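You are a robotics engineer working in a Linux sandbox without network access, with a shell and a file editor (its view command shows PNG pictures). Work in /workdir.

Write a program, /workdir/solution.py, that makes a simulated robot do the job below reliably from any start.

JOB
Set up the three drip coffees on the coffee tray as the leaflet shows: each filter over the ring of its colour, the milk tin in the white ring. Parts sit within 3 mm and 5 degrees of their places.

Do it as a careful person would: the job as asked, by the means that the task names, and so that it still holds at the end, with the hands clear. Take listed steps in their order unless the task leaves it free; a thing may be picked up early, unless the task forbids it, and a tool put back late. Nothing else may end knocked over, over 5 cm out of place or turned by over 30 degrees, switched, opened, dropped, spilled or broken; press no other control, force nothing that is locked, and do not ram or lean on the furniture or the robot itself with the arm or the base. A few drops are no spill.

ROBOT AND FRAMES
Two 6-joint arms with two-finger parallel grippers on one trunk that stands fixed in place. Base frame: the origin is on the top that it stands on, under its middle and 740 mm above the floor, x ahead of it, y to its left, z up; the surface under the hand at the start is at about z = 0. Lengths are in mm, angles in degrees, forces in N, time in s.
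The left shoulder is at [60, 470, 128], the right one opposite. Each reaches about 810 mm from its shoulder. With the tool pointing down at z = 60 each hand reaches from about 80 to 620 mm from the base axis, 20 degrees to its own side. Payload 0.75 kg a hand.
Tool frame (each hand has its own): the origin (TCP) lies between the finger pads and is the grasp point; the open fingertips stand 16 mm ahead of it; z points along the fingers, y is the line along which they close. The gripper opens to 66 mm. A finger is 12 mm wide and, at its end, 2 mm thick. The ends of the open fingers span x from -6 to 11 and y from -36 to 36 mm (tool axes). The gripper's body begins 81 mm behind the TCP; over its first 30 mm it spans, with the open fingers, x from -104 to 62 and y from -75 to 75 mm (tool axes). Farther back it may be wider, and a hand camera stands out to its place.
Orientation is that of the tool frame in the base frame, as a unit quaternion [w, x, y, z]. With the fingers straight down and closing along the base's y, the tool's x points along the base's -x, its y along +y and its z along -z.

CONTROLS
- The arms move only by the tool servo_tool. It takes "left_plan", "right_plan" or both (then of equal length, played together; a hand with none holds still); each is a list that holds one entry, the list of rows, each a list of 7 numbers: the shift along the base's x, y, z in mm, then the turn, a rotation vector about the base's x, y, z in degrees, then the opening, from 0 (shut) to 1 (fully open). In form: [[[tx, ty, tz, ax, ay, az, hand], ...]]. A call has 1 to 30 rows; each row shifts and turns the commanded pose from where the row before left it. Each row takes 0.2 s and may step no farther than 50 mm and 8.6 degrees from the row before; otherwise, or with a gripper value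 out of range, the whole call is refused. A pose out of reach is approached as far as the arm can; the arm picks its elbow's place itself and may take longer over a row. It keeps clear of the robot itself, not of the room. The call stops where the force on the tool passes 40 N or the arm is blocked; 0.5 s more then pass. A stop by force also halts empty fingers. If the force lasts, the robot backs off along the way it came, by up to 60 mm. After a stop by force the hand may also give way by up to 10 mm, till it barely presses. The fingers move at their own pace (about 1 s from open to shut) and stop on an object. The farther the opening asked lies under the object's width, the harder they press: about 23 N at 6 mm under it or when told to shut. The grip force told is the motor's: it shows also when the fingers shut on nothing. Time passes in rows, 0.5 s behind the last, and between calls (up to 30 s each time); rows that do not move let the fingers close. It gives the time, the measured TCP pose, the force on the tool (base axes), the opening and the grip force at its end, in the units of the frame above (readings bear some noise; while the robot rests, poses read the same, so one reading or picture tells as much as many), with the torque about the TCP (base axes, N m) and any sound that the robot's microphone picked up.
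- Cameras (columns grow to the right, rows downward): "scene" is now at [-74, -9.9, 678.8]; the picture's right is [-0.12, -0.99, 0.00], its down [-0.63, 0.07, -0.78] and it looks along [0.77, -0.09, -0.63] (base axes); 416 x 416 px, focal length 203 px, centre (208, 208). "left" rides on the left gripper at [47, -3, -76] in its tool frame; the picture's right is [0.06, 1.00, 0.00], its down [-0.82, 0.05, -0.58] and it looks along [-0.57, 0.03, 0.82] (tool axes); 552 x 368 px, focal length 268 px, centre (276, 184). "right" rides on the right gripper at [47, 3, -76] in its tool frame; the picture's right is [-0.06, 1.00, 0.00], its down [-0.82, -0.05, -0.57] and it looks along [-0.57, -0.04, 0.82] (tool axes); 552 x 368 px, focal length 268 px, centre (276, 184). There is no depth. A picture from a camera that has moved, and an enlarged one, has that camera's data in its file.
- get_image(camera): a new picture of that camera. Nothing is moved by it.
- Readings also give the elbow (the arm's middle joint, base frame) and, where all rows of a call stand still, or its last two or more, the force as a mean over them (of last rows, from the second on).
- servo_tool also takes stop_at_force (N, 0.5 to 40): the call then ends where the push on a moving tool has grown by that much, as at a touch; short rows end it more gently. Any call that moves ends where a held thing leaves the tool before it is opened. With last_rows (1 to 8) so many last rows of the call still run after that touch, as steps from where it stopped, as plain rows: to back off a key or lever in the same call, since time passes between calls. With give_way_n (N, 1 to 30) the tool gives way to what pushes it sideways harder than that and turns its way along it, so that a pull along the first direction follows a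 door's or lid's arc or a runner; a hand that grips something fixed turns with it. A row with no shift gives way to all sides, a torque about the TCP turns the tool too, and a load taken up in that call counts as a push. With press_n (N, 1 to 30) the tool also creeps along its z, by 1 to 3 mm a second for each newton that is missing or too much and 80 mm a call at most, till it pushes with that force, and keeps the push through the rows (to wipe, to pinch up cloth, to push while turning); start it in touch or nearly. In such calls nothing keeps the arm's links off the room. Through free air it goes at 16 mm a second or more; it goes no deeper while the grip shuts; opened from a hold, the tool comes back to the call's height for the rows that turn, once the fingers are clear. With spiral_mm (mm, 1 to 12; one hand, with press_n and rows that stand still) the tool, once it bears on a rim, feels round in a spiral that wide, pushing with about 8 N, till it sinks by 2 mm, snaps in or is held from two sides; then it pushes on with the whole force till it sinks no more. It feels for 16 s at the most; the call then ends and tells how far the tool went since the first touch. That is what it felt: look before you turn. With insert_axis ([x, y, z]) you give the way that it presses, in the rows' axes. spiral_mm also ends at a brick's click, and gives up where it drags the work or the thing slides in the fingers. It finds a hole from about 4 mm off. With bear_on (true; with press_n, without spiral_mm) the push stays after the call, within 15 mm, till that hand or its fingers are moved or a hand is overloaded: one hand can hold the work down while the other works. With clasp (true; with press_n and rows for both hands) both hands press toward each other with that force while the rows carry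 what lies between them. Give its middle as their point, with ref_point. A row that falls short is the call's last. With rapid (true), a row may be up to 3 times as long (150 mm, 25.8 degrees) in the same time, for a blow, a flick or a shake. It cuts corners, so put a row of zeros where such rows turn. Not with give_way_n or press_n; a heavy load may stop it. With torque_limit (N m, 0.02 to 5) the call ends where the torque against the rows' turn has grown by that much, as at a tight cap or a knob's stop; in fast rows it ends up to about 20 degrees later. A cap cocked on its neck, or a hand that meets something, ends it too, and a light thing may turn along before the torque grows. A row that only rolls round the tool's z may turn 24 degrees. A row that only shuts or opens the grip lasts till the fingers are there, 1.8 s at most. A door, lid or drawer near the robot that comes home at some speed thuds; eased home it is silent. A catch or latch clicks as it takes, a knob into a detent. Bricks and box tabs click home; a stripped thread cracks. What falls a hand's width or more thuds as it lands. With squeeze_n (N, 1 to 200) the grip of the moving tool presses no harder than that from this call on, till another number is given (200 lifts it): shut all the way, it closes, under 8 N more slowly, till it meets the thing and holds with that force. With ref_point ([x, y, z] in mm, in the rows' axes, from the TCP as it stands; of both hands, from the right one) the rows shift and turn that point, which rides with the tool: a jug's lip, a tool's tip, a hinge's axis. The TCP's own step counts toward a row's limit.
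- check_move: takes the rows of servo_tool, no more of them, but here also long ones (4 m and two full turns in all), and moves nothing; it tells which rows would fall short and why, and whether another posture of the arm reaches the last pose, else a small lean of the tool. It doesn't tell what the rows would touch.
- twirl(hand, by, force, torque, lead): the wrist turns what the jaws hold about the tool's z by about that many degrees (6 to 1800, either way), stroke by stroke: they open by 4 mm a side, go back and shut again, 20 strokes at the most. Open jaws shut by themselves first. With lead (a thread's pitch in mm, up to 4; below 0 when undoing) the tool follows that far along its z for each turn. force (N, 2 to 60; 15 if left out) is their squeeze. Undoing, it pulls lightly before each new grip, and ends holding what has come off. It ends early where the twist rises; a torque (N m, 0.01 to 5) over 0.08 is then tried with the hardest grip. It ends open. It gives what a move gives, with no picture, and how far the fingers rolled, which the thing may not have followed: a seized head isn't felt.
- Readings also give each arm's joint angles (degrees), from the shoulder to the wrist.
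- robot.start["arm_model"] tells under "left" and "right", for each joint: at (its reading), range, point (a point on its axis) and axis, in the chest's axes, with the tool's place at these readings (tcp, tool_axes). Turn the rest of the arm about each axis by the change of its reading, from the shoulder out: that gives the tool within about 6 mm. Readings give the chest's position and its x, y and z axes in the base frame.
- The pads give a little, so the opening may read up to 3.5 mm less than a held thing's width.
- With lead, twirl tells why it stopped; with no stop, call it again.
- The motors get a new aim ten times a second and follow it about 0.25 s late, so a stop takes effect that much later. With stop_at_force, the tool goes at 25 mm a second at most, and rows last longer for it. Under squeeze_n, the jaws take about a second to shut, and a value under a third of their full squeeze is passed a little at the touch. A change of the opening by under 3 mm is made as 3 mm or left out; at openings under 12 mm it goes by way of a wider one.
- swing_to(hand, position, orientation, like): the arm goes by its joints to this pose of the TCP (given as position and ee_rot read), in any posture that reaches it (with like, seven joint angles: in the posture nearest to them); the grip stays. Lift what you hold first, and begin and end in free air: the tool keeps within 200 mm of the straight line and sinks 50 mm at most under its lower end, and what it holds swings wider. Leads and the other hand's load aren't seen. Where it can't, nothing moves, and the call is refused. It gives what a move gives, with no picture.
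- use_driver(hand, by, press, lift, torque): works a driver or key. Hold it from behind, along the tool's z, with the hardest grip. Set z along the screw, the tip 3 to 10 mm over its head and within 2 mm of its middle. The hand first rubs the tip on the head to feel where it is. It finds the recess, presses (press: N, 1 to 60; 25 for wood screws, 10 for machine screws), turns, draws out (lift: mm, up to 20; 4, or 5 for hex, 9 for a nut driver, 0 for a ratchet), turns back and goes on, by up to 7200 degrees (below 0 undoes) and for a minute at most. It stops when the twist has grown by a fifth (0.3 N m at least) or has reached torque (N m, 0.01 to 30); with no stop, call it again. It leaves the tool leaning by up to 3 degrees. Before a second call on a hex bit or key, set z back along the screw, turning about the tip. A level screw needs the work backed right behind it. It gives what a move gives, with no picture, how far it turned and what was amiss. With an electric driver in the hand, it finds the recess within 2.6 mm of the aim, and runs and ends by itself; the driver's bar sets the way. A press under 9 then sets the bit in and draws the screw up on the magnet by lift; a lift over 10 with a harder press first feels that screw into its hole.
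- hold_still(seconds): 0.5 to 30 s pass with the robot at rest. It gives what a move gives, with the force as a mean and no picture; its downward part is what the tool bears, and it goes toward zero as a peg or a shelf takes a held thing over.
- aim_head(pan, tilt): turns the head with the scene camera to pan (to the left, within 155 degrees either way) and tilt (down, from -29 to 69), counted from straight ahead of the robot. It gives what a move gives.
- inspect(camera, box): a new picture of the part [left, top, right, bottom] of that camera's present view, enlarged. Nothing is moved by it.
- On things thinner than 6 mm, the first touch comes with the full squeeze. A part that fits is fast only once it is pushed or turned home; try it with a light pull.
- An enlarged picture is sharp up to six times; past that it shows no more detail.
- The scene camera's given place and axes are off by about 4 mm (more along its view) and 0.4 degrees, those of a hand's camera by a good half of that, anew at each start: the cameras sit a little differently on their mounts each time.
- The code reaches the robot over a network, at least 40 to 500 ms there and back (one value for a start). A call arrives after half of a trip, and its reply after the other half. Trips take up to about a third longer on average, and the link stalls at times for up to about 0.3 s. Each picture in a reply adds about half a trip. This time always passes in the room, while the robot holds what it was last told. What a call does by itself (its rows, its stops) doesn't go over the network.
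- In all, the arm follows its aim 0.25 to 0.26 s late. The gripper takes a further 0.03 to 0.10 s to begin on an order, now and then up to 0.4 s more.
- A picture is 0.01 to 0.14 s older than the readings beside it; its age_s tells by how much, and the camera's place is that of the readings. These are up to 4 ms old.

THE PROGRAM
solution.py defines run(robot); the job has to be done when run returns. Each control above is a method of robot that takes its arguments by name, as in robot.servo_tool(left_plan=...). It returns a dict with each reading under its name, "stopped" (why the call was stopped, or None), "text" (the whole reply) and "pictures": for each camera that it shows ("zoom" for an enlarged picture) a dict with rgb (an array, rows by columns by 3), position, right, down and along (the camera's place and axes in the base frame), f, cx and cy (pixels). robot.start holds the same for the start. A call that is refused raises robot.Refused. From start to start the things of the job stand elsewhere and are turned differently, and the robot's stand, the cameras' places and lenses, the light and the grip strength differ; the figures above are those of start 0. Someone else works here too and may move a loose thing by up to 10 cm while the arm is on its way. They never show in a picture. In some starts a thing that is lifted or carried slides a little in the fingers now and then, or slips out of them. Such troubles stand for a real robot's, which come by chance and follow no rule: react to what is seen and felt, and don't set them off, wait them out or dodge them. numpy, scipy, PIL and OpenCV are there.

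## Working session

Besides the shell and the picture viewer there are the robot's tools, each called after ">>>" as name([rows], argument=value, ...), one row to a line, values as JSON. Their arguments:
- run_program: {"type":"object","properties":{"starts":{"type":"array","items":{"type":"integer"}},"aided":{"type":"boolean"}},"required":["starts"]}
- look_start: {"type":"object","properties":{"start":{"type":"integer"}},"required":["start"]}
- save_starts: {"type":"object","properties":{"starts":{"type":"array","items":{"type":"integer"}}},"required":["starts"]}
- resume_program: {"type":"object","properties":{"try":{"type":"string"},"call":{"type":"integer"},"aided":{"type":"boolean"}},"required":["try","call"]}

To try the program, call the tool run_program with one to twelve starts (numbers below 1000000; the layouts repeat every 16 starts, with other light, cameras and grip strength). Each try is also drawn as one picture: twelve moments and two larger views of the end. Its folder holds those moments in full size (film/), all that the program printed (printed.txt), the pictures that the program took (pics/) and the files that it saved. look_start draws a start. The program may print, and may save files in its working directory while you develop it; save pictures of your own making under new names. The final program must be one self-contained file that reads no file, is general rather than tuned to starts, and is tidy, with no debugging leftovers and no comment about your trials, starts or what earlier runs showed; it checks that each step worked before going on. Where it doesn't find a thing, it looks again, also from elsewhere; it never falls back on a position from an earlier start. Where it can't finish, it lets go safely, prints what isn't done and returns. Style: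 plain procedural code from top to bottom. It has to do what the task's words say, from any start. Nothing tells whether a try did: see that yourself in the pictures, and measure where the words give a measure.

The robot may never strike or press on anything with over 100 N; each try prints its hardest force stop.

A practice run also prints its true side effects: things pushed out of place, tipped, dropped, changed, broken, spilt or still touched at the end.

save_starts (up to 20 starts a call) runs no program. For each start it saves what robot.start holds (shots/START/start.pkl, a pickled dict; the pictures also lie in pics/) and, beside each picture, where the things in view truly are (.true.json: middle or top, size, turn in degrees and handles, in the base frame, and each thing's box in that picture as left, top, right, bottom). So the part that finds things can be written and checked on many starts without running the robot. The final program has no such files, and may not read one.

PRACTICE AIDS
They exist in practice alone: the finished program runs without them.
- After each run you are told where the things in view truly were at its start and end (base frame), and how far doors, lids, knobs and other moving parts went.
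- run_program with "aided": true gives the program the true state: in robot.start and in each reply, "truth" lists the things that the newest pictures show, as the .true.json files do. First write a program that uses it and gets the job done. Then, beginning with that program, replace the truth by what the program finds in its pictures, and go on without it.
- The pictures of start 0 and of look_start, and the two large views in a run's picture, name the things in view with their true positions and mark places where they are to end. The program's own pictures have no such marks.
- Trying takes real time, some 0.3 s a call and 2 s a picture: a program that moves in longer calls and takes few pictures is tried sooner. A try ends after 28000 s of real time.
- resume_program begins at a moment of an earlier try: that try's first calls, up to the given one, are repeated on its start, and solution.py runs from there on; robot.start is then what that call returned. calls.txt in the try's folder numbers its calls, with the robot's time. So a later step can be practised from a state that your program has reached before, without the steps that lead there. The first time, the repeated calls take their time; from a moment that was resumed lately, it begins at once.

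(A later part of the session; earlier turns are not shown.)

```bash
cd /workdir; cat src/d_arm.py src/e_survey.py
```

```text
# ---------------------------------------------------------------- the arm's geometry

HANDS = ("left", "right")
SHOULDER = {"left": np.array([60.0, 470, 128.1]), "right": np.array([60.0, -470, 128.1])}
UPPER_ARM, FOREARM, WRIST = 305.85, 300.0, 199.8
ELBOW_OFFSET = 11.23 * DEG
LOWEST = np.array([-170, -95, 13, -120, 14, -160]) * DEG
HIGHEST = np.array([170, 66, 165, 120, 120, 160]) * DEG
FULL_OPENING = 66.0
HOME = {"left": np.array([300.0, 430, 300]), "right": np.array([300.0, -470, 300])}


def pointing(azimuth, lean):
    """The tool's axes with the fingers leaning from straight down toward the azimuth."""
    return about_z(azimuth) @ about_y(np.pi - lean)


def forward(hand, q):
    """The tool's position and axes, and each joint's axis and a point on it."""
    heading = about_z(q[0])
    elbow = SHOULDER[hand] + heading @ about_y(q[1] + ELBOW_OFFSET)[:, 2] * UPPER_ARM
    forearm = heading @ about_y(q[1] + q[2])
    wrist = elbow + forearm[:, 2] * FOREARM
    rolled = forearm @ about_z(q[3])
    axes = rolled @ about_y(q[4]) @ about_z(q[5])
    joint_axes = np.array([UP, heading[:, 1], heading[:, 1], forearm[:, 2], rolled[:, 1], axes[:, 2]])
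    joint_points = np.array([SHOULDER[hand], SHOULDER[hand], elbow, wrist, wrist, wrist])
    return wrist + axes[:, 2] * WRIST, axes, joint_axes, joint_points


def inverse(hand, position, axes):
    """The joint angles for a pose of the tool, and the reach that is left over."""
    wrist = position - WRIST * axes[:, 2] - SHOULDER[hand]
    heading, out = np.arctan2(wrist[1], wrist[0]), np.hypot(wrist[0], wrist[1])
    span = np.hypot(out, wrist[2])
    cosine = (span ** 2 - UPPER_ARM ** 2 - FOREARM ** 2) / (2 * UPPER_ARM * FOREARM)
    bend = np.arccos(np.clip(cosine, -1, 1))
    raised = np.arctan2(out, wrist[2]) - np.arctan2(FOREARM * np.sin(bend),
                                                    UPPER_ARM + FOREARM * np.cos(bend))
    m = (about_z(heading) @ about_y(raised + bend)).T @ axes
    q = [heading, raised - ELBOW_OFFSET, bend + ELBOW_OFFSET, np.arctan2(m[1, 2], m[0, 2]),
         np.arccos(np.clip(m[2, 2], -1, 1)), np.arctan2(m[2, 1], -m[2, 0])]
    return np.array(q), UPPER_ARM + FOREARM - span


def reach_left(hand, pose):
    """How much farther the arm could stretch at this pose; below zero if it can't take it."""
    q, left_over = inverse(hand, *pose)
    return left_over if (q > LOWEST).all() and (q < HIGHEST).all() else min(left_over, -1)


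def leaned(hand, pose, spare):
    """The pose, leaning outward as much more as it takes to leave that reach to spare."""
    position, axes = pose
    for _ in range(12):
        q, left_over = inverse(hand, position, axes)
        if left_over > spare:
            break
        axes = turn(about_z(q[0])[:, 1] * (left_over - spare - 0.5) / WRIST) @ axes
    return position, axes


def gravity_torques(hand, q):
    """What the arm's weight asks of each joint, in N m."""
    _, axes, joint_axes, points = forward(hand, q)
    masses = [((points[1] + points[2]) / 2, 0.8), ((points[2] + points[3]) / 2, 0.75),
              (points[3] + 70 * axes[:, 2], 0.8)]
    return np.array([sum(mass * np.cross(UP, middle - points[joint]) @ joint_axes[joint]
                         for middle, mass in masses[first:]) * 9.81e-3
                     for joint, first in enumerate((0, 0, 1, 2, 2, 2))])


def slab(*levels):
    """The corners of a convex block from levels (z, x from, x to, y from, y to)."""
    return np.array([[x, y, z] for z, x0, x1, y0, y1 in levels
                     for x in (x0, x1) for y in (y0, y1)], float)


def planes_of(corners):
    return np.unique(np.round(ConvexHull(corners).equations, 5), axis=0)


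def skin_of(corners, spacing):
    """Points on the side faces and the two ends of a slab."""
    levels = corners.reshape(-1, 2, 2, 3)
    points = []
    for upper, lower in zip(levels, levels[1:]):
        count = int(np.abs(upper - lower).max() / spacing) + 2
        for share in np.linspace(0, 1, count):
            low, high = (upper + share * (lower - upper))[[0, 1], [0, 1]]
            xs, ys = (np.linspace(low[k], high[k], int((high - low)[k] / spacing) + 2) for k in (0, 1))
            points += [[x, y, low[2]] for x in xs for y in ys
                       if share in (0, 1) or x in xs[[0, -1]] or y in ys[[0, -1]]]
    return np.array(points)


# The gripper in its tool frame. The finger is given with its pad at y = 0.
FINGER = slab((16.5, -3, 7.5, 0, 2.5), (-15, -14, 19, 0, 14), (-46, -26, 30, 0, 22),
              (-70, -20, 24, 0, 22))
GRIPPER = [slab((-68, -22, 22, -77, 77), (-95, -22, 22, -77, 77)),
           slab((-92, -46, 22, -22, 22), (-215, -46, 32, -32, 32)),
           slab((-85, -128, -45, -28, 28), (-132, -128, -45, -28, 28)),
           slab((-71, 20, 50, -12, 12), (-83, 20, 60, -12, 12), (-93, 20, 60, -12, 12))]
FINGER_PLANES = planes_of(FINGER)
GRIPPER_PLANES = [planes_of(corners) for corners in GRIPPER]
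FINGER_SKIN = np.vstack([skin_of(FINGER[:8], 6), skin_of(FINGER[4:], 16)])
GRIPPER_SKIN = np.vstack([skin_of(corners, 20) for corners in GRIPPER])
PAD = np.array([[x, 0, 16.5 - depth] for depth in np.arange(0, 20, 0.5)
                for x in np.linspace(-3 - depth / 3, 7.5 + depth / 3, int(21 + depth * 4 / 3))])
# The edges of the open fingers that the hand's camera sees against the background.
FINGER_LINES = np.array([[[7.1, -33, 16.7], [-2.7, -33, 16.3]], [[-3.4, -33, 7.6], [-11.6, -33, -40.5]],
                         [[8.4, -40.3, 10.2], [19.5, -37, -21.9]], [[7.1, 33, 16.7], [-2.8, 33, 16.4]],
                         [[-3.4, 33, 7.6], [-11.6, 33, -40.5]], [[8.3, 40.6, 10.5], [17.4, 38.7, -16.6]]])


def placed_planes(planes, position, axes, margin=0):
    normals = planes[:, :3] @ axes.T
    return np.c_[normals, planes[:, 3] - normals @ position - margin]


def gripper_blocks(pose, opening, margin, with_body):
    """The gripper as convex blocks in the base frame, to tell what it hides."""
    finger = FINGER_PLANES - np.outer(FINGER_PLANES[:, 1] * opening / 2, [0, 0, 0, 1])
    blocks = [finger, finger * [1, -1, 1, 1]] + (GRIPPER_PLANES if with_body else [])
    return [placed_planes(planes, *pose, margin) for planes in blocks]


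# ---------------------------------------------------------------- finding things

COLOURS = ("teal", "gold", "red")
HUES = {"red": 0, "gold": 45, "teal": 182}
PAINTED = {"plate": (34, 8), "chamber": (28.4, 52), "lid": (21, 12), "ring": (28.7, 12),
           "disc": (14, 3), "tin": (14, 52), "glass": (27, 45)}
COUNT = {"tin": 1, "glass": 3, "plate": 3, "chamber": 3, "disc": 3, "lid": 3}
FOOT = 24.0
# How far from upright a part comes to lie when it falls over, in degrees.
FALLEN = {"glass": (87,), "tin": (90,), "plate": (), "chamber": (71, 90), "disc": (122,), "lid": (139,)}
MAT_FROM, MAT_TO, MAT_TOP = np.array([-139.5, -399]), np.array([178.5, 399]), 8.0
TRAY_HALF, TRAY_TOP, RING_OFFSET = 102.5, 22.0, 52.0
WORK_AREA = np.array([[270.0, -600], [720, 430]])
WIDER_AREA = np.array([[170.0, -660], [740, 540]])


def stitched(whole, tiles):
    """Enlarged pictures of one view as one picture, each as bright as the whole view."""
    f = tiles[0]["f"]
    corner = np.min([[-tile["cx"], -tile["cy"]] for tile in tiles], 0)
    size = np.max([tile["rgb"].shape[1::-1] - np.array([tile["cx"], tile["cy"]])
                   for tile in tiles], 0) - corner
    size = tuple(int(side) for side in size)
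    total, weights = 0, 1e-6
    for tile in tiles:
        height, width = tile["rgb"].shape[:2]
        scale = f / whole["f"]
        left, top = np.rint([whole["cx"] - tile["cx"] / scale, whole["cy"] - tile["cy"] / scale])
        crop = whole["rgb"][int(top):int(top + height / scale), int(left):int(left + width / scale)]
        levels = np.linspace(5, 95, 5)
        toned = np.interp(tile["rgb"], np.r_[0, np.percentile(tile["rgb"], levels), 256],
                          np.r_[0, np.percentile(crop, levels), 256]).astype(np.float32)
        rows, columns = np.arange(height), np.arange(width)
        feather = np.outer(np.minimum(rows, rows[::-1]) + 0.1,
                           np.minimum(columns, columns[::-1]) + 0.1).astype(np.float32)
        shift = np.c_[np.eye(2), -np.array([tile["cx"], tile["cy"]]) - corner]
        weight = cv2.warpAffine(feather, shift, size)[..., None]
        total = total + weight * cv2.warpAffine(toned, shift, size, borderMode=cv2.BORDER_REPLICATE)
        weights = weights + weight
    return dict(tiles[0], rgb=np.uint8(np.minimum(total / weights + 0.5, 255)),
                cx=-corner[0], cy=-corner[1])


def head_tiles(robot, world, corners, side):
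    """Enlarged pictures from the head that hold all the given points, each so many pixels wide."""
    pixels = project(world["head"], corners)
    low, high = pixels.min(0), pixels.max(0)
    counts = np.ceil((high - low) / (side - 2)).astype(int)
    stride = np.minimum(side - 2, (high - low - side).clip(0) / np.maximum(counts - 1, 1))
    last = np.array(world["head"]["rgb"].shape[1::-1]) - side
    tiles = []
    for cell in np.ndindex(*counts):
        first = (low + high - side) / 2 + stride * (np.array(cell) - (counts - 1) / 2)
        left, top = (int(v) for v in np.clip(first, 0, last))
        reply = robot.inspect(camera="scene", box=[left, top, left + side, top + side])
        tiles.append(reply["pictures"]["zoom"])
    return tiles


def head_view(world, picture):
    return dict(view_of(picture), p=world["head"]["p"], R=world["head"]["R"])


def box_corners(low, high):
    return np.array(list(itertools.product(*zip(low, high))), float)


def tints_of(view, part, parts):
    """How strongly the part's painted face shows each of the colours."""
    r, z = PAINTED[part["kind"]]
    a = np.linspace(0, 2 * np.pi, 40, endpoint=False)
    points = np.c_[r * np.cos(a), r * np.sin(a), np.full(40, z)] @ part["R"].T + part["p"]
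    points = points[inside(view, project(view, points), 1)]
    points = points[~hidden_by_robot(view, points)]
    points = points[~hidden_by_parts(points, view["p"], [part] + parts)]
    if len(points) < 3:
        return dict.fromkeys(HUES, 0)
    column, row = np.rint(project(view, points)).astype(int).T
    hue, saturation, _ = cv2.cvtColor(view["tones"][row, column][None], cv2.COLOR_RGB2HSV)[0].T
    apart = {colour: (hue - middle + 180) % 360 - 180 for colour, middle in HUES.items()}
    return {colour: np.percentile(saturation * np.exp(-(apart[colour] / 30) ** 2), 60)
            for colour in HUES}


def paint_of(view, part, parts):
    """The part's colour, or None if it is grey or clear."""
    tints = tints_of(view, part, parts)
    colour = max(tints, key=tints.get)
    return colour if tints[colour] > 0.3 else None


def beyond_mat(mat, places):
    """For each place (x, y), the way to it from the nearest point of the mat."""
    local = (places - mat["p"][:2]) @ mat["R"][:2, :2]
    return (local - np.clip(local, MAT_FROM, MAT_TO)) @ mat["R"][:2, :2].T


def depth_in_mat(mat, place):
    """How far inside the mat's edge a place lies; less than zero outside."""
    local = (place[:2] - mat["p"][:2]) @ mat["R"][:2, :2]
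    return min((local - MAT_FROM).min(), (MAT_TO - local).min())


def on_tray(world, places):
    """For each place (x, y), whether it is on the tray, and whether a foot there is on a ring."""
    local = np.abs((places - world["tray"]["p"][:2]) @ world["tray"]["R"][:2, :2])
    from_ring = np.linalg.norm(local - RING_OFFSET, axis=1)
    on = local.max(1) < TRAY_HALF
    return on, on & (from_ring > 4) & (from_ring < RADIUS["ring"] + FOOT)


def resting(world, places):
    """How an upright part rests at each place: on the tray, the mat, its edge or the table."""
    beyond = beyond_mat(world["mat"], places)
    gap = np.linalg.norm(beyond, axis=1)
    tilt = np.where((gap > 0) & (gap < FOOT), np.arcsin(MAT_TOP / (FOOT + gap)), 0)
    on, on_ring = on_tray(world, places)
    height = np.where(on, TRAY_TOP + 8 * on_ring, np.where(gap > 0, FOOT * np.sin(tilt), MAT_TOP))
    hinge = unit(np.c_[-beyond[:, 1], beyond[:, 0], np.zeros(len(gap))])
    return np.c_[places, height], turn(hinge * tilt[:, None])


def lying(world, kind, tilt, heading, places):
    """How a fallen part lies with its middle at each place and its top toward the heading."""
    axes = about_z(heading) @ about_y(tilt)
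    lowest = (np.array(SHAPES[kind]["solid"]) @ [-np.sin(tilt), np.cos(tilt)]).min()
    offset = np.r_[-axes[:2, 2] * HEIGHT[kind] / 2, -lowest]
    return resting(world, places)[0] + offset, np.tile(axes, (len(places), 1, 1))


def scan(view, kind, area, poses_at, parts, step=2.0):
    """How well a part's outline fits at each place of a grid over the area."""
    xs, ys = np.arange(area[0][0], area[1][0], step), np.arange(area[0][1], area[1][1], step)
    grid = np.stack(np.meshgrid(xs, ys, indexing="ij"), -1)
    scores = np.zeros(grid.shape[:2], np.float32)
    span = 35
    for i, j in itertools.product(range(0, len(xs), span), range(0, len(ys), span)):
        block = grid[i:i + span, j:j + span]
        positions, rotations = poses_at(block.reshape(-1, 2))
        sample = new_part(kind, None, positions.mean(0), rotations[len(rotations) // 2])
        points, tangents = outline(sample, view["p"], 2 * step)
        seen = ~hidden_by_parts(points, view["p"], [sample] + parts)
        if seen.sum() < 10:
            continue
        _, normals = pixels_and_normals(view, points[seen], tangents[seen])
        local = (points[seen] - sample["p"]) @ sample["R"]
        pixels = project(view, local @ rotations.transpose(0, 2, 1) + positions[:, None])
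        scores[i:i + span, j:j + span] = edge_score(view, pixels, normals, 0.75 * step).reshape(
            block.shape[:2])
    return grid, scores


def guesses(view, world, kind, area, ways, parts, step):
    """The part at the places where it fits best, each in the best of the ways that it may rest."""
    grids, scores = zip(*[scan(view, kind, area, way, parts, step) for way in ways])
    choice, scores = np.argmax(scores, 0), np.max(scores, 0)
    cells = np.argwhere((scores == cv2.dilate(scores, np.ones((11, 11)))) & (scores > 0))
    cells = cells[np.argsort(-scores[tuple(cells.T)])[:40]]
    poses = [ways[choice[i, j]](grids[0][i, j][None]) for i, j in cells]
    found = [new_part(kind, None, position[0], rotation[0]) for position, rotation in poses]
    return [part for part in found if not any(claims_same_place(view, part, other) for other in parts)
            and not all(world.get("leaflet", [[0, 0, 0, 1]]) @ np.r_[middle_of(part), 1] < 0)][:14]


def is_fallen(part):
    return part["R"][2, 2] < np.cos(45 * DEG)


def rests_level(world, part):
    depth = depth_in_mat(world["mat"], part["p"])
    on_ring = on_tray(world, part["p"][None, :2])[1][0]
    return part["R"][2, 2] > np.cos(4 * DEG) and (depth > 4 or depth < -FOOT - 3) and not on_ring


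def freedom(world, part):
    """The unknown for a part at rest: it keeps its height and stays level where it must."""
    if rests_level(world, part):
        return loose([part], [5, 5, 0.2], [0.1, 0.1, 3], part["p"])
    return loose([part], [5, 5, 1.5], [4, 4, 3], part["p"])


def tilts_and_shifts(part, shifts, degrees, tilts):
    """Twists on a grid: shifts along the base's axes, and tilts of the part's own axis."""
    return twist_grid(*[(np.r_[way, 0, 0, 0] * step, count) for way, (step, count) in zip(np.eye(3), shifts)],
                      *[(np.r_[0, 0, 0, hinge] * degrees * DEG, tilts) for hinge in part["R"].T[:2]])


def settle(view, world, part, parts):
    """Fits a part that was roughly found, and returns the share of its outline that fits."""
    if not rests_level(world, part):
        points, tangents = visible_outline(view, part, parts)
        if len(points) > 10:
            pivot = points.mean(0)
            twists = tilts_and_shifts(part, [(1.5, 2)] * 2, 3, 4)
            shift_body(part, best_twist(view, points, tangents, twists, pivot)[0], pivot)
    share, count = fit([(view, part)], [freedom(world, part)], parts, (4, 3, 2, 1.5))[0]
    return share * min(1, count / 40)


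def turn_handles(view, part, parts):
    """Turns a chamber about its axis till its black handles lie where the picture shows them."""
    part["handles"] = False
    angles = np.arange(0, 180, 2) * DEG
    knob = np.array([[side * out, across, HANDLE_HEIGHT + up] for side in (1, -1)
                     for out in (31, 35, 39) for across, up in ((0, 5), (4, 2), (-4, 2), (0, -2))])
    points = np.vstack([knob @ (part["R"] @ about_z(angle)).T + part["p"] for angle in angles])
    pixels = project(view, points)
    seen = (inside(view, pixels, 1) & ~hidden_by_parts(points, view["p"], [part] + parts)
            & ~hidden_by_robot(view, points))
    if seen.mean() < 0.3:
        return
    column, row = np.rint(pixels[seen]).astype(int).T
    tones = view["tones"][row, column]
    light = np.percentile(tones.max(1), 70)
    black = np.exp(-(np.ptp(tones, axis=1) / (0.12 * light)) ** 2 - (tones.max(1) / (0.6 * light)) ** 2)
    votes = np.zeros(len(points))
    votes[seen] = black - 0.15
    votes = votes.reshape(len(angles), -1).sum(1)
    votes = sum(np.roll(votes, shift) for shift in range(-3, 4))
    part["R"], part["handles"] = part["R"] @ about_z(angles[votes.argmax()]), True


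def middle_of(part):
    return part["p"] + part["R"][:, 2] * HEIGHT[part["kind"]] / 2


def claims_same_place(view, part, other):
    """Whether two finds overlap in the room, or show as one thing in the picture."""
    if np.linalg.norm((middle_of(part) - middle_of(other))[:2]) < 40:
        return True
    tops = [each["p"] + each["R"][:, 2] * SHAPES[each["kind"]]["rims"][0][1] for each in (part, other)]
    rays = unit(np.array(tops) - view["p"])
    return np.linalg.norm(rays[0] - rays[1]) * np.linalg.norm(tops[0] - view["p"]) < 14


def find_parts(view, world, wanted, area, known, fallen_too=False, least=0.42):
    """Finds parts, given as (kind, colour), that are not among the known ones."""
    wanted, found, candidates = list(wanted), [], []
    for kind in sorted({kind for kind, _ in wanted}):
        candidates += guesses(view, world, kind, area, [partial(resting, world)], known, 2.0)
        for tilt in FALLEN[kind] * fallen_too:
            ways = [partial(lying, world, kind, tilt * DEG, heading * DEG) for heading in range(0, 360, 12)]
            candidates += guesses(view, world, kind, area, ways, known, 3.0)
    stale = candidates
    while wanted and candidates:
        for part in stale:
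            part["share"] = settle(view, world, part, known + found)
            part["share"] -= 0.1 * sum(other["kind"] == part["kind"] and claims_same_place(view, part, other)
                                       for other in world["lost"])
            part["colour"] = paint_of(view, part, known + found)
            if part["kind"] == "glass" and part["colour"] == "teal":
                part["colour"], part["share"] = None, 0.8 * part["share"]
        fitting = [part for part in candidates if (part["kind"], part["colour"]) in wanted]
        best = max(fitting, key=lambda part: part["share"], default=None)
        if best is None or best["share"] < least:
            break
        found.append(best)
        wanted.remove((best["kind"], best["colour"]))
        candidates = [part for part in candidates if not claims_same_place(view, part, best)
                      and any(part["kind"] == kind for kind, _ in wanted)]
        stale = [part for part in candidates if np.linalg.norm(part["p"] - best["p"]) < 130]
    for part in found:
        if part["kind"] == "chamber":
            turn_handles(view, part, [other for other in known + found if other is not part])
    return found


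def level_at(height):
    return lambda places: (np.c_[places, np.full(len(places), height)],
                           np.tile(np.eye(3), (len(places), 1, 1)))


def find_rings(view, parts):
    """The tray's four rings by colour, and the tray's middle and axes; None if unclear."""
    grid, scores = scan(view, "ring", [[330, -330], [660, 280]], level_at(TRAY_TOP), parts)
    corners = box_corners([-RING_OFFSET] * 2, [RING_OFFSET] * 2)
    best = (-np.inf,)
    for yaw in np.arange(-45, 45, 1.5) * DEG:
        offsets = corners @ about_z(yaw)[:2, :2].T
        total = sum(cv2.warpAffine(scores, np.c_[np.eye(2), -offset[::-1] / 2], scores.shape[::-1])
                    for offset in offsets)
        best = max(best, (total.max(), yaw, total.argmax()))
    tray = new_part("tray", None, [*grid.reshape(-1, 2)[best[2]], TRAY_TOP], about_z(best[1]))
    rings = [new_part("ring", None, tray["p"] + tray["R"][:, :2] @ corner) for corner in corners]
    body = loose(rings + [tray], [5, 5, 0.1], [0.05, 0.05, 3], tray["p"])
    support = fit([(view, ring) for ring in rings], [body], parts, (5, 4, 3, 2))
    if np.mean([share for share, _ in support]) < 0.35:
        return None
    tints = [tints_of(view, ring, parts) for ring in rings]
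    colours = max(itertools.permutations(COLOURS + ("white",)),
                  key=lambda order: sum(tint.get(colour, 0) for tint, colour in zip(tints, order)))
    for ring, colour in zip(rings, colours):
        ring["colour"] = colour
    return dict(zip(colours, rings)), tray


def find_mat(view, tray):
    """The mat, which lies under the tray."""
    mat = new_part("mat", None, [*tray["p"][:2], MAT_TOP], tray["R"])
    corners = np.c_[box_corners(MAT_FROM, MAT_TO), np.zeros(4)]
    mat["lines"] = corners[[[0, 1], [1, 3], [3, 2], [2, 0]]]
    steps = np.diag([1, 1, 0, 0, 0, 0.25 * DEG])
    twists = twist_grid((steps[0], 8), (steps[1], 8), (steps[5], 8))
    twist, _ = best_twist(view, *visible_outline(view, mat, []), twists, mat["p"], 1.5)
    shift_body(mat, twist, mat["p"])
    return mat


def find_leaflet(whole):
    """The leaflet's stand as a block, found by the outline of its foot."""
    foot = new_part("stand", None, [200, -30, 0])
    corners = np.c_[box_corners([-95, -210], [95, 210]), np.zeros(4)]
    foot["lines"] = corners[[[0, 1], [1, 3], [3, 2], [2, 0]]]
    steps = np.diag([3, 3, 0, 0, 0, 1.5 * DEG])
    twists = twist_grid((steps[0], 12), (steps[1], 55), (steps[5], 8))
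    twist, _ = best_twist(whole, *visible_outline(whole, foot, []), twists, foot["p"])
    shift_body(foot, twist, foot["p"])
    wedge = slab((0, -100, 105, -215, 215), (272, -75, -40, -215, 215))
    return placed_planes(planes_of(wedge), foot["p"], foot["R"])


def refine_head(view, world, with_mat):
    """Corrects the head camera's height and tilt, by the things that lie level."""
    fixed = list(world["rings"].values()) + [world["mat"]] * with_mat
    unknowns = [loose([view], [0.1, 0.1, 6], [0.5, 0.5, 0.01], world["tray"]["p"]),
                loose(list(world["rings"].values()) + [world["tray"]], [5, 5, 0.05],
                      [0.02, 0.02, 2], world["tray"]["p"]),
                loose([world["mat"]], [5, 5, 0.05], [0.02, 0.02, 2], world["mat"]["p"])]
    unknowns += [freedom(world, part) for part in world["parts"]]
    fit([(view, part) for part in fixed + world["parts"]], unknowns, world["parts"],
        (5, 4, 3, 2, 2, 1.5, 1.5))
    world["head"].update(p=view["p"], R=view["R"])


def all_wanted():
    return [(kind, colour) for kind, count in COUNT.items()
            for colour in (COLOURS if kind in ("plate", "chamber", "lid") else [None] * count)]
```

```bash
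cd /workdir; cat src/f_plan.py
```

```text
# ---------------------------------------------------------------- planning

# For each kind: how low the fingertips go on it, the top and the width of what they
# pinch, and how far the fingers open to take it and to let it go.
GRIPS = {"glass": (65, 80, 57.5, 66, 66), "tin": (35, 52, 50, 66, 62),
         "plate": (10, 17, 56, 66, 66), "chamber": (47, 62, 57, 66, 66),
         "disc": (23.5, 32, 12.8, 34, 18), "lid": (18, 29, 15, 36, 28)}
# For each kind: what it sits in, its height over that part's underside, how deep it dips
# in, and how far from that part's middle it may be aimed.
SEATS = {"tin": ("ring", 0, 12, 0), "glass": ("ring", 0, 12, 0), "plate": ("glass", 73.5, 6.5, 1.5),
         "chamber": ("plate", 8.5, 8.5, 0.9), "disc": ("chamber", 22, 40, 0.5),
         "lid": ("chamber", 56, 6, 0.7)}
STEPS = [("tin", "glass"), ("plate",), ("chamber",), ("disc",), ("lid",)]
LEANS = np.array([0, 8, 14, 19, 24, 28, 32, 36, 40, 44, 48, 52, 56, 60, 64, 68]) * DEG
SWERVES = np.arange(-96, 97, 12) * DEG
BACK_OFF, LIFT, HOVER = 50.0, 16.0, 10.0
SPARE_REACH, AMPLE_ROOM = 7.0, 16.0
EXTRA_MOVE, AWKWARD = 3.0, 12.0


def distance_map(profile):
    """The distance from a part over (height + 100, radius), at two cells a millimetre."""
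    free = np.ones((560, 280), np.uint8)
    cv2.fillPoly(free, [np.int32(np.rint(np.array(profile) * 2 + [0, 200]))], 0)
    return cv2.distanceTransform(free, cv2.DIST_L2, cv2.DIST_MASK_PRECISE) / 2


DISTANCES = {kind: distance_map(shape["solid"]) for kind, shape in SHAPES.items()}


def clearance(points, margins, parts, blocks=()):
    """For each row of points, the least distance to the parts and blocks, less the margins."""
    shape, points = points.shape[:2], points.reshape(-1, 3)
    margins = np.tile(margins, shape[0])
    gaps = margins + AMPLE_ROOM
    for planes in blocks:
        gaps = np.minimum(gaps, (planes[:, :3] @ points.T + planes[:, 3:]).max(0))
    beyond = np.sum(points ** 2, 1) - (gaps.clip(0) + 52) ** 2
    for part in parts:
        middle = middle_of(part)
        near = np.flatnonzero(beyond + middle @ middle < points @ (2 * middle))
        for kind, origin, axes in pieces_of(part) if len(near) else []:
            local = (points[near] - origin) @ axes
            row = np.clip(2 * local[:, 2] + 200.5, 0, 559).astype(int)
            column = np.minimum(2 * np.hypot(local[:, 0], local[:, 1]) + 0.5, 279).astype(int)
            gaps[near] = np.minimum(gaps[near], DISTANCES[kind][row, column])
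    return (gaps - margins).reshape(shape).min(1)


def ground_of(world):
    """The table, the mat and the tray, as blocks."""
    mat = slab(*[(z, MAT_FROM[0], MAT_TO[0], MAT_FROM[1], MAT_TO[1]) for z in (0, -50)])
    tray = slab(*[(z, -TRAY_HALF, TRAY_HALF, -TRAY_HALF, TRAY_HALF) for z in (0, -50)])
    return [np.array([[0, 0, 1.0, 0]])] + [
        placed_planes(planes_of(corners), world[name]["p"], world[name]["R"])
        for name, corners in (("mat", mat), ("tray", tray))]


def skin_of_part(part):
    """Points all over a part, in its own frame."""
    around = np.linspace(0, 2 * np.pi, 16, endpoint=False)
    points = []
    for kind, origin, axes in pieces_of(dict(part, p=np.zeros(3), R=np.eye(3))):
        profile = np.array(SHAPES[kind]["solid"], float)
        for r, z in np.vstack([profile, (profile[1:] + profile[:-1]) / 2]):
            points.append(np.c_[r * np.cos(around), r * np.sin(around), np.full(16, z)] @ axes.T + origin)
    return np.vstack(points)


def robot_points(hand, poses, opening, load=None):
    """Points on the arm and its load at each pose, and the room that each point needs."""
    load = np.zeros((0, 3)) if load is None else load
    finger = FINGER_SKIN + [0, opening / 2, 0]
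    finger_margin = 1 + np.clip(-10 - FINGER_SKIN[:, 2], 0, 50) / 10
    tool = np.vstack([finger, finger * [1, -1, 1], GRIPPER_SKIN, load])
    margins = np.r_[finger_margin, finger_margin, np.full(len(GRIPPER_SKIN), 7.0), np.zeros(len(load)),
                    np.full(10, 18.0), np.linspace(52, 36, 10)]
    shares = np.linspace(0, 1, 10)[:, None]
    points = []
    for position, axes in poses:
        q, _ = inverse(hand, position, axes)
        beam = about_z(q[0]) @ about_y(q[1])[:, 2] * UPPER_ARM
        shoulder, elbow, wrist = forward(hand, q)[3][1:4]
        points.append(np.vstack([tool @ axes.T + position, shoulder + (0.3 + 0.7 * shares) * beam,
                                 elbow + shares * (wrist - elbow)]))
    return np.array(points), margins


def heading_of(hand, position):
    return np.arctan2(position[1] - SHOULDER[hand][1], position[0] - SHOULDER[hand][0])


def yaw_of(axes):
    return np.arctan2(axes[1, 0], axes[0, 0])


def aligning(start, end):
    """The least turn that takes one direction to another."""
    hinge = np.cross(start, end)
    return turn(unit(hinge) * np.arctan2(np.linalg.norm(hinge), start @ end))


def shifted(pose, shift):
    return pose[0] + shift, pose[1]


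def backed_off(pose, distance):
    return shifted(pose, -distance * pose[1][:, 2])


def gripping(part, lean, azimuth):
    """The tool's pose that pinches the part in the middle of the pads."""
    low, top = GRIPS[part["kind"]][:2]
    pad = PAD @ pointing(0, lean).T
    height = low - pad[:, 2].min()
    ahead = pad[pad[:, 2] + height < top, 0].mean()
    frame = aligning(UP, part["R"][:, 2]) @ about_z(azimuth)
    return part["p"] + frame @ [-ahead, 0, height], frame @ pointing(0, lean)


def hold_of(pose, part):
    """The part's place and axes in the tool's frame."""
    return (part["p"] - pose[0]) @ pose[1], pose[1].T @ part["R"]


def pose_cost(hand, pose, rise, opening, touching, others, world):
    """How awkward it is to work at this pose, from above and from behind; None if it can't be."""
    poses = [backed_off(pose, share * BACK_OFF) for share in (0, 0.2, 0.5, 1)] + [shifted(pose, rise * UP)]
    reach = min(reach_left(hand, poses[k]) for k in (4, 0, 3))
    if reach < SPARE_REACH:
        return None
    points, margins = robot_points(hand, poses, opening)
    snug = clearance(points[:3], margins, touching, world["ground"]).min()
    if snug < 0 and clearance(points[:3], margins / 2, touching, world["ground"]).min() < 0:
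        return None
    room = clearance(points, margins, others, [world["leaflet"]]).min()
    if room < 2:
        return None
    return max(0, 14 - room) ** 2 / 15 + max(0, 45 - reach) ** 2 / 220 + 6 * max(0, -snug)


def setting_down(goal, lean, azimuth):
    """The part as it is let go at the goal.

    Leaning fingers reach less deep into a chamber, and a flat part that is held very
    much from the side meets the mat with its far edge first.
    """
    if goal["kind"] == "disc" and goal.get("seat"):
        return dict(goal, p=goal["p"] + UP * np.interp(lean / DEG, [14, 24, 44, 56], [0, 2.5, 9, 13]))
    if goal.get("seat") or HEIGHT[goal["kind"]] > 40:
        return goal
    tipped = max(0, lean - 52 * DEG)
    return dict(goal, p=goal["p"] + UP * FOOT * np.sin(tipped),
                R=turn(about_z(azimuth)[:, 1] * tipped) @ goal["R"])


def depth_of(part):
    """How deep a part dips into what it sits in."""
    return SEATS[part["kind"]][2] if part.get("seat") else 0


def likeness(move, hand, lean, take):
    """One for the same grip as in that move, falling to zero for a quite different one."""
    apart = np.hypot(lean - move["lean"], (take - move["take"]) / 2)
    return (hand == move["hand"]) * np.exp(-(apart / (12 * DEG)) ** 2)


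def moves_for(world, part, goal, others, hands=HANDS):
    """The ways for one hand to take the part to the goal, from the easiest on."""
    kind, seat = part["kind"], goal.get("seat")
    _, _, _, wide, release = GRIPS[kind]
    over = goal["p"][2] + HOVER + depth_of(goal)
    near_goal = [other for other in others if other is not seat]
    costs, guesses, ready = {}, [], []
    for hand in hands:
        farthest = max(np.linalg.norm((body["p"] - SHOULDER[hand])[:2]) for body in (part, goal))
        first, second = heading_of(hand, part["p"]), heading_of(hand, goal["p"])
        for lean, swerve in itertools.product(LEANS, SWERVES):
            if farthest > 600 + 215 * np.sin(lean + np.arccos(min(1, part["R"][2, 2]))):
                continue
            fall = setting_down(goal, lean, 0)["p"][2] - goal["p"][2]
            if kind == "chamber":
                turned = first + swerve + yaw_of(goal["R"]) - yaw_of(part["R"]) - second
                last_swerves = [(turned + np.pi / 2) % np.pi - np.pi / 2]
            else:
                last_swerves = SWERVES[3:-3]
            for last in last_swerves:
                effort = (8 + 10 * lean ** 2) * lean ** 2 + 2.5 * swerve ** 2 + 6 * last ** 2
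                effort += fall + 8 * sum(likeness(move, hand, lean, first + swerve)
                                         for move in part.get("failed", []))
                guesses.append((effort, hand, lean, first + swerve, second + last))
    for effort, hand, lean, take, put in sorted(guesses) + [(np.inf,) + (None,) * 4]:
        ready.sort(key=lambda move: move["cost"])
        while ready and ready[0]["cost"] <= effort:
            yield ready.pop(0)
        if hand is None:
            break
        landed = setting_down(goal, lean, put)
        rise = over - landed["p"][2]
        if ("put", hand, lean, put) not in costs:
            costs["put", hand, lean, put] = pose_cost(
                hand, gripping(landed, lean, put), rise, release,
                [landed] + [seat] * (seat is not None), near_goal, world)
        if costs["put", hand, lean, put] is None:
            continue
        if ("take", hand, lean, take) not in costs:
            under = [other for other in others if other is part.get("seat")]
            costs["take", hand, lean, take] = pose_cost(
                hand, gripping(part, lean, take), LIFT + depth_of(part), wide, [part] + under,
                [other for other in others if other is not part.get("seat")], world)
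        if costs["take", hand, lean, take] is not None:
            cost = effort + costs["put", hand, lean, put] + costs["take", hand, lean, take]
            ready.append({"cost": cost, "hand": hand, "lean": lean, "take": take, "put": put,
                          "part": part, "goal": landed, "rise": rise})


def poses_between(hand, start, end, shares):
    """Poses on the straight way; the tool turns the way that the wrist can follow."""
    first, last = heading_of(hand, start[0]), heading_of(hand, end[0])
    relative = about_z(-first) @ start[1]
    twist = turn_of(about_z(-last) @ end[1] @ relative.T)
    return [(start[0] + share * (end[0] - start[0]),
             about_z(first + share * (last - first)) @ turn(share * twist) @ relative)
            for share in shares]


def distance_between(start, end):
    """The way from pose to pose, with a degree of turn counted as four millimetres."""
    return max(np.linalg.norm(end[0] - start[0]),
               4 * np.linalg.norm(turn_of(end[1] @ start[1].T)) / DEG)


def raised(hand, pose, height, drawn_in):
    """The pose lifted to a height, and drawn in as far as it must be to stay in reach."""
    inward = -about_z(heading_of(hand, pose[0]))[:, 0]
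    pose = shifted(pose, max(0, height - pose[0][2]) * UP + drawn_in * inward)
    for _ in range(12):
        missing = SPARE_REACH - inverse(hand, *pose)[1]
        if missing <= 0:
            break
        pose = shifted(pose, (missing + 2) * inward)
    return pose


def route(world, hand, start, end, opening, obstacles, load=None):
    """The corners of a low way from pose to pose that keeps clear of things, or None."""
    blocks = world["ground"] + [world["leaflet"]]
    ends = clearance(*robot_points(hand, [start, end], opening, load), obstacles, blocks)
    for wanted, drawn_in, height in itertools.product((14, 7), (0, 60), range(30, 330, 20)):
        if height < min(start[0][2], end[0][2]) - 20:
            continue
        corners = [start, raised(hand, start, height, drawn_in), raised(hand, end, height, drawn_in), end]
        poses = [pose for a, b in zip(corners, corners[1:]) for pose in poses_between(
            hand, a, b, np.linspace(0, 1, int(distance_between(a, b) / 14) + 2)[1:])]
        if min(reach_left(hand, pose) for pose in poses) < min(4, reach_left(hand, start)):
            continue
        places = np.array([pose[0] for pose in poses])
        needed = np.minimum(ends[0] - 1 + 0.25 * np.linalg.norm(places - start[0], axis=1),
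                            ends[1] - 1 + 0.25 * np.linalg.norm(places - end[0], axis=1))
        room = clearance(*robot_points(hand, poses, opening, load), obstacles, blocks)
        if (room >= np.minimum(needed, wanted)).all():
            return corners[1:]
    return None


def load_of(part, hold):
    return skin_of_part(part) @ hold[1].T + hold[0]


def can_carry(world, move, others):
    """Whether there is a way from the lifted part to the place over its goal."""
    taking = gripping(move["part"], move["lean"], move["take"])
    putting = gripping(move["goal"], move["lean"], move["put"])
    load = load_of(move["part"], hold_of(taking, move["part"]))
    return route(world, move["hand"], shifted(taking, (LIFT + depth_of(move["part"])) * UP),
                 shifted(putting, move["rise"] * UP), GRIPS[move["part"]["kind"]][2], others, load) is not None


def best_move(world, part, goal, others, hands=HANDS):
    for move in itertools.islice(moves_for(world, part, goal, others, hands), 0, 24, 3):
        if can_carry(world, move, others):
            return move
    return None


def placed_part(world, kind, ring):
    """The part of this kind that is set up over the ring, or the ring itself."""
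    if kind == "ring":
        return world["rings"][ring]
    return next((part for part in world["parts"]
                 if part["kind"] == kind and part.get("ring") == ring), None)


def rings_for(kind):
    return ("white",) if kind == "tin" else COLOURS


def goal_of(world, kind, ring):
    """Where a part of this kind belongs over the ring, by what stands there so far."""
    below, height, _, play = SEATS[kind]
    seat = placed_part(world, below, ring) or goal_of(world, below, ring)
    inward = (world["rings"][ring]["p"] - seat["p"]) * [1, 1, 0]
    place = seat["p"] + height * UP + unit(inward) * min(play, np.linalg.norm(inward))
    goal = new_part(kind, None, place, world["tray"]["R"] @ about_z(np.pi / 2))
    return dict(goal, seat=seat, ring=ring, handles=True)


def open_goals(world, kinds):
    return [goal_of(world, kind, ring) for kind in kinds for ring in rings_for(kind)
            if placed_part(world, kind, ring) is None]


def standing(world, but=None):
    return [part for part in world["parts"] + list(world["rings"].values()) if part is not but]


def foreseen(world, part, goal):
    """What will stand around when the part's turn comes, at the most."""
    step = next(k for k, kinds in enumerate(STEPS) if part["kind"] in kinds)
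    earlier = sum(STEPS[:step], ())
    staying = [other for other in standing(world, part)
               if other["kind"] not in earlier or other.get("ring")]
    coming = [other for other in open_goals(world, earlier + STEPS[step])
              if other["ring"] != goal["ring"] or other["kind"] not in (goal["kind"], goal["seat"]["kind"])]
    return staying + coming


def later_cost(world, part, goal, hands=HANDS):
    """The cost of taking the part straight to its goal when its turn comes."""
    move = best_move(world, part, goal, foreseen(world, part, goal), hands)
    return np.inf if move is None else move["cost"]


def known_cost(world, part, goal):
    costs = part.setdefault("costs", {})
    if goal["ring"] not in costs:
        costs[goal["ring"]] = later_cost(world, part, goal)
    return costs[goal["ring"]]


def pairings(world, kind):
    """The loose parts of a kind, each with its goal and the cost of taking it straight there."""
    parts = [part for part in world["parts"] if part["kind"] == kind and not part.get("ring")]
    goals = open_goals(world, [kind])
    costs = {(i, j): known_cost(world, part, goal) for i, part in enumerate(parts)
             for j, goal in enumerate(goals) if part["colour"] in (None, goal["ring"])}
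    orders = [list(enumerate(order)) for order in itertools.permutations(range(len(goals)), len(parts))]
    best = min((order for order in orders if all(pair in costs for pair in order)), default=[],
               key=lambda order: sum(min(costs[i, j], 30) + 0.002 * np.linalg.norm(
                   parts[i]["p"] - goals[j]["p"]) for i, j in order))
    return [(parts[i], goals[j], costs[i, j]) for i, j in sorted(best, key=lambda pair: pair[1])]


def room_at(world, part, spot):
    """The free room around the part if it stood at the spot."""
    size = 40 if part["kind"] == "chamber" else RADIUS[part["kind"]]
    return min(np.linalg.norm((spot - middle_of(other))[:2]) - RADIUS[other["kind"]]
               for other in world["parts"] + [dict(part, p=np.full(3, 1e4))] if other is not part) - size


def free_spots(world, part):
    """Level places on the mat with room around them, each with the room that it has."""
    mat, tray = world["mat"], world["tray"]
    spots = []
    for x, y in itertools.product(np.arange(MAT_FROM[0] + FOOT + 8, MAT_TO[0] - FOOT - 6, 18),
                                  np.arange(MAT_FROM[1] + FOOT + 8, MAT_TO[1] - FOOT - 6, 18)):
        spot = mat["p"] + mat["R"] @ [x, y, 0]
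        off_tray = np.maximum(np.abs((spot - tray["p"]) @ tray["R"])[:2] - TRAY_HALF, 0)
        room = min(np.linalg.norm(off_tray) - RADIUS[part["kind"]], room_at(world, part, spot))
        if room > 8:
            spots.append((spot, room))
    return spots


def stretch(hand, place):
    """A rough cost of working that far from the shoulder."""
    return (max(0, np.linalg.norm((place - SHOULDER[hand])[:2]) - 540) / 70) ** 2


def stop_at(part, spot, hand, goal):
    """The part as it should stand at a spot for this hand to take it on to the goal."""
    swing = heading_of(hand, spot) - heading_of(hand, goal["p"])
    return dict(part, p=np.array(spot), R=about_z(swing) @ goal["R"], seat=None, ring=None)


def parking_move(world, part, goal):
    """A move to a spot on the mat from which the part can later be taken to its goal."""
    guesses = [(min(stretch(first, part["p"]) + stretch(first, spot) for first in HANDS)
                + 2 * stretch(second, spot) + 2 * stretch(second, goal["p"])
                + max(0, 35 - room) / 6 + np.linalg.norm(spot - part["p"]) / 300, second, tuple(spot), room)
               for spot, room in free_spots(world, part) for second in HANDS]
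    tried, found = [], []
    for _, second, spot, room in sorted(guesses):
        if len(tried) == 14 or len(found) == 3:
            break
        if any(hand == second and np.hypot(spot[0] - x, spot[1] - y) < 40 for hand, x, y, _ in tried):
            continue
        tried.append((second, *spot))
        stop = stop_at(part, spot, second, goal)
        move = best_move(world, part, stop, standing(world, part))
        then = dict(world, parts=[stop] + [other for other in world["parts"] if other is not part])
        if move and (onward := later_cost(then, stop, goal, [second])) < np.inf:
            found.append(dict(move, cost=move["cost"] + max(0, 25 - room) / 6 + EXTRA_MOVE + onward))
    return min(found, key=lambda move: move["cost"], default=None)


def passing_move(world, part, goal):
    """A move to a spot that both hands reach, from which the other hand can park the part."""
    spots = sorted(free_spots(world, part), key=lambda pair: max(0, 35 - pair[1]) / 6 + sum(
        stretch(hand, pair[0]) for hand in HANDS))
    spots = [spot for spot, _ in spots[:9:4]]
    if room_at(world, part, world["tray"]["p"]) > 20:
        spots.insert(0, world["tray"]["p"])
    second = min(HANDS, key=lambda hand: stretch(hand, goal["p"]))
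    for spot in spots:
        stop = stop_at(part, spot, second, goal)
        move = best_move(world, part, stop, standing(world, part))
        then = dict(world, parts=[stop] + [other for other in world["parts"] if other is not part])
        if move and (onward := parking_move(then, stop, goal)):
            return dict(move, cost=move["cost"] + EXTRA_MOVE + onward["cost"])
    return None


def fetching_move(world, part, goal, cost):
    """A first move that makes the part's way to its goal cheaper than the given cost, or None."""
    best = None
    for search in (parking_move, passing_move):
        move = search(world, part, goal) if cost > AWKWARD else None
        if move and move["cost"] < cost:
            best, cost = move, move["cost"]
    return best


def clearing_move(world, part):
    """A move that takes one of the part's neighbours to a roomy spot farther from it."""
    neighbours = sorted((other for other in world["parts"] if other is not part and not other.get("ring")),
                        key=lambda other: np.linalg.norm(other["p"] - part["p"]))
    for other in neighbours[:3]:
        apart = np.linalg.norm(other["p"] - part["p"])
        spots = sorted((pair for pair in free_spots(world, other)
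                        if np.linalg.norm(pair[0] - part["p"]) > apart + 50),
                       key=lambda pair: np.linalg.norm(pair[0] - other["p"]) / 40 - min(pair[1], 35) / 4)
        for spot, _ in spots[:12:4] if apart < 160 else []:
            stop = dict(other, p=spot, R=about_z(yaw_of(other["R"])), seat=None, ring=None)
            if move := best_move(world, other, stop, standing(world, other)):
                return move
    return None


def next_move(world):
    """The next move: setting a part right, fetching one that lies badly, or the leaflet's next part."""
    for part in world["parts"]:
        if part.pop("again", False):
            goal = goal_of(world, part["kind"], part["ring"])
            if move := best_move(world, part, goal, standing(world, part)):
                return move
    kinds = next((kinds for kinds in STEPS if open_goals(world, kinds)), None)
    if kinds is None:
        return None
    pairs = [pair for step in STEPS for kind in step for pair in pairings(world, kind)]
    for part, goal, _ in pairs:
        if part["p"][2] > TRAY_TOP - 5 and (move := parking_move(world, part, goal)):
            return move
    for part, goal, cost in pairs:
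        if "weighed" not in part["costs"]:
            if move := fetching_move(world, part, goal, cost):
                return move
            part["costs"]["weighed"] = True
    due = [(part, goal) for part, goal, _ in pairs if part["kind"] in kinds]
    for part, goal in due:
        if move := best_move(world, part, goal, standing(world, part)):
            return move
    for part, goal in due:
        if move := fetching_move(world, part, goal, np.inf) or clearing_move(world, part):
            return move
    return None
```

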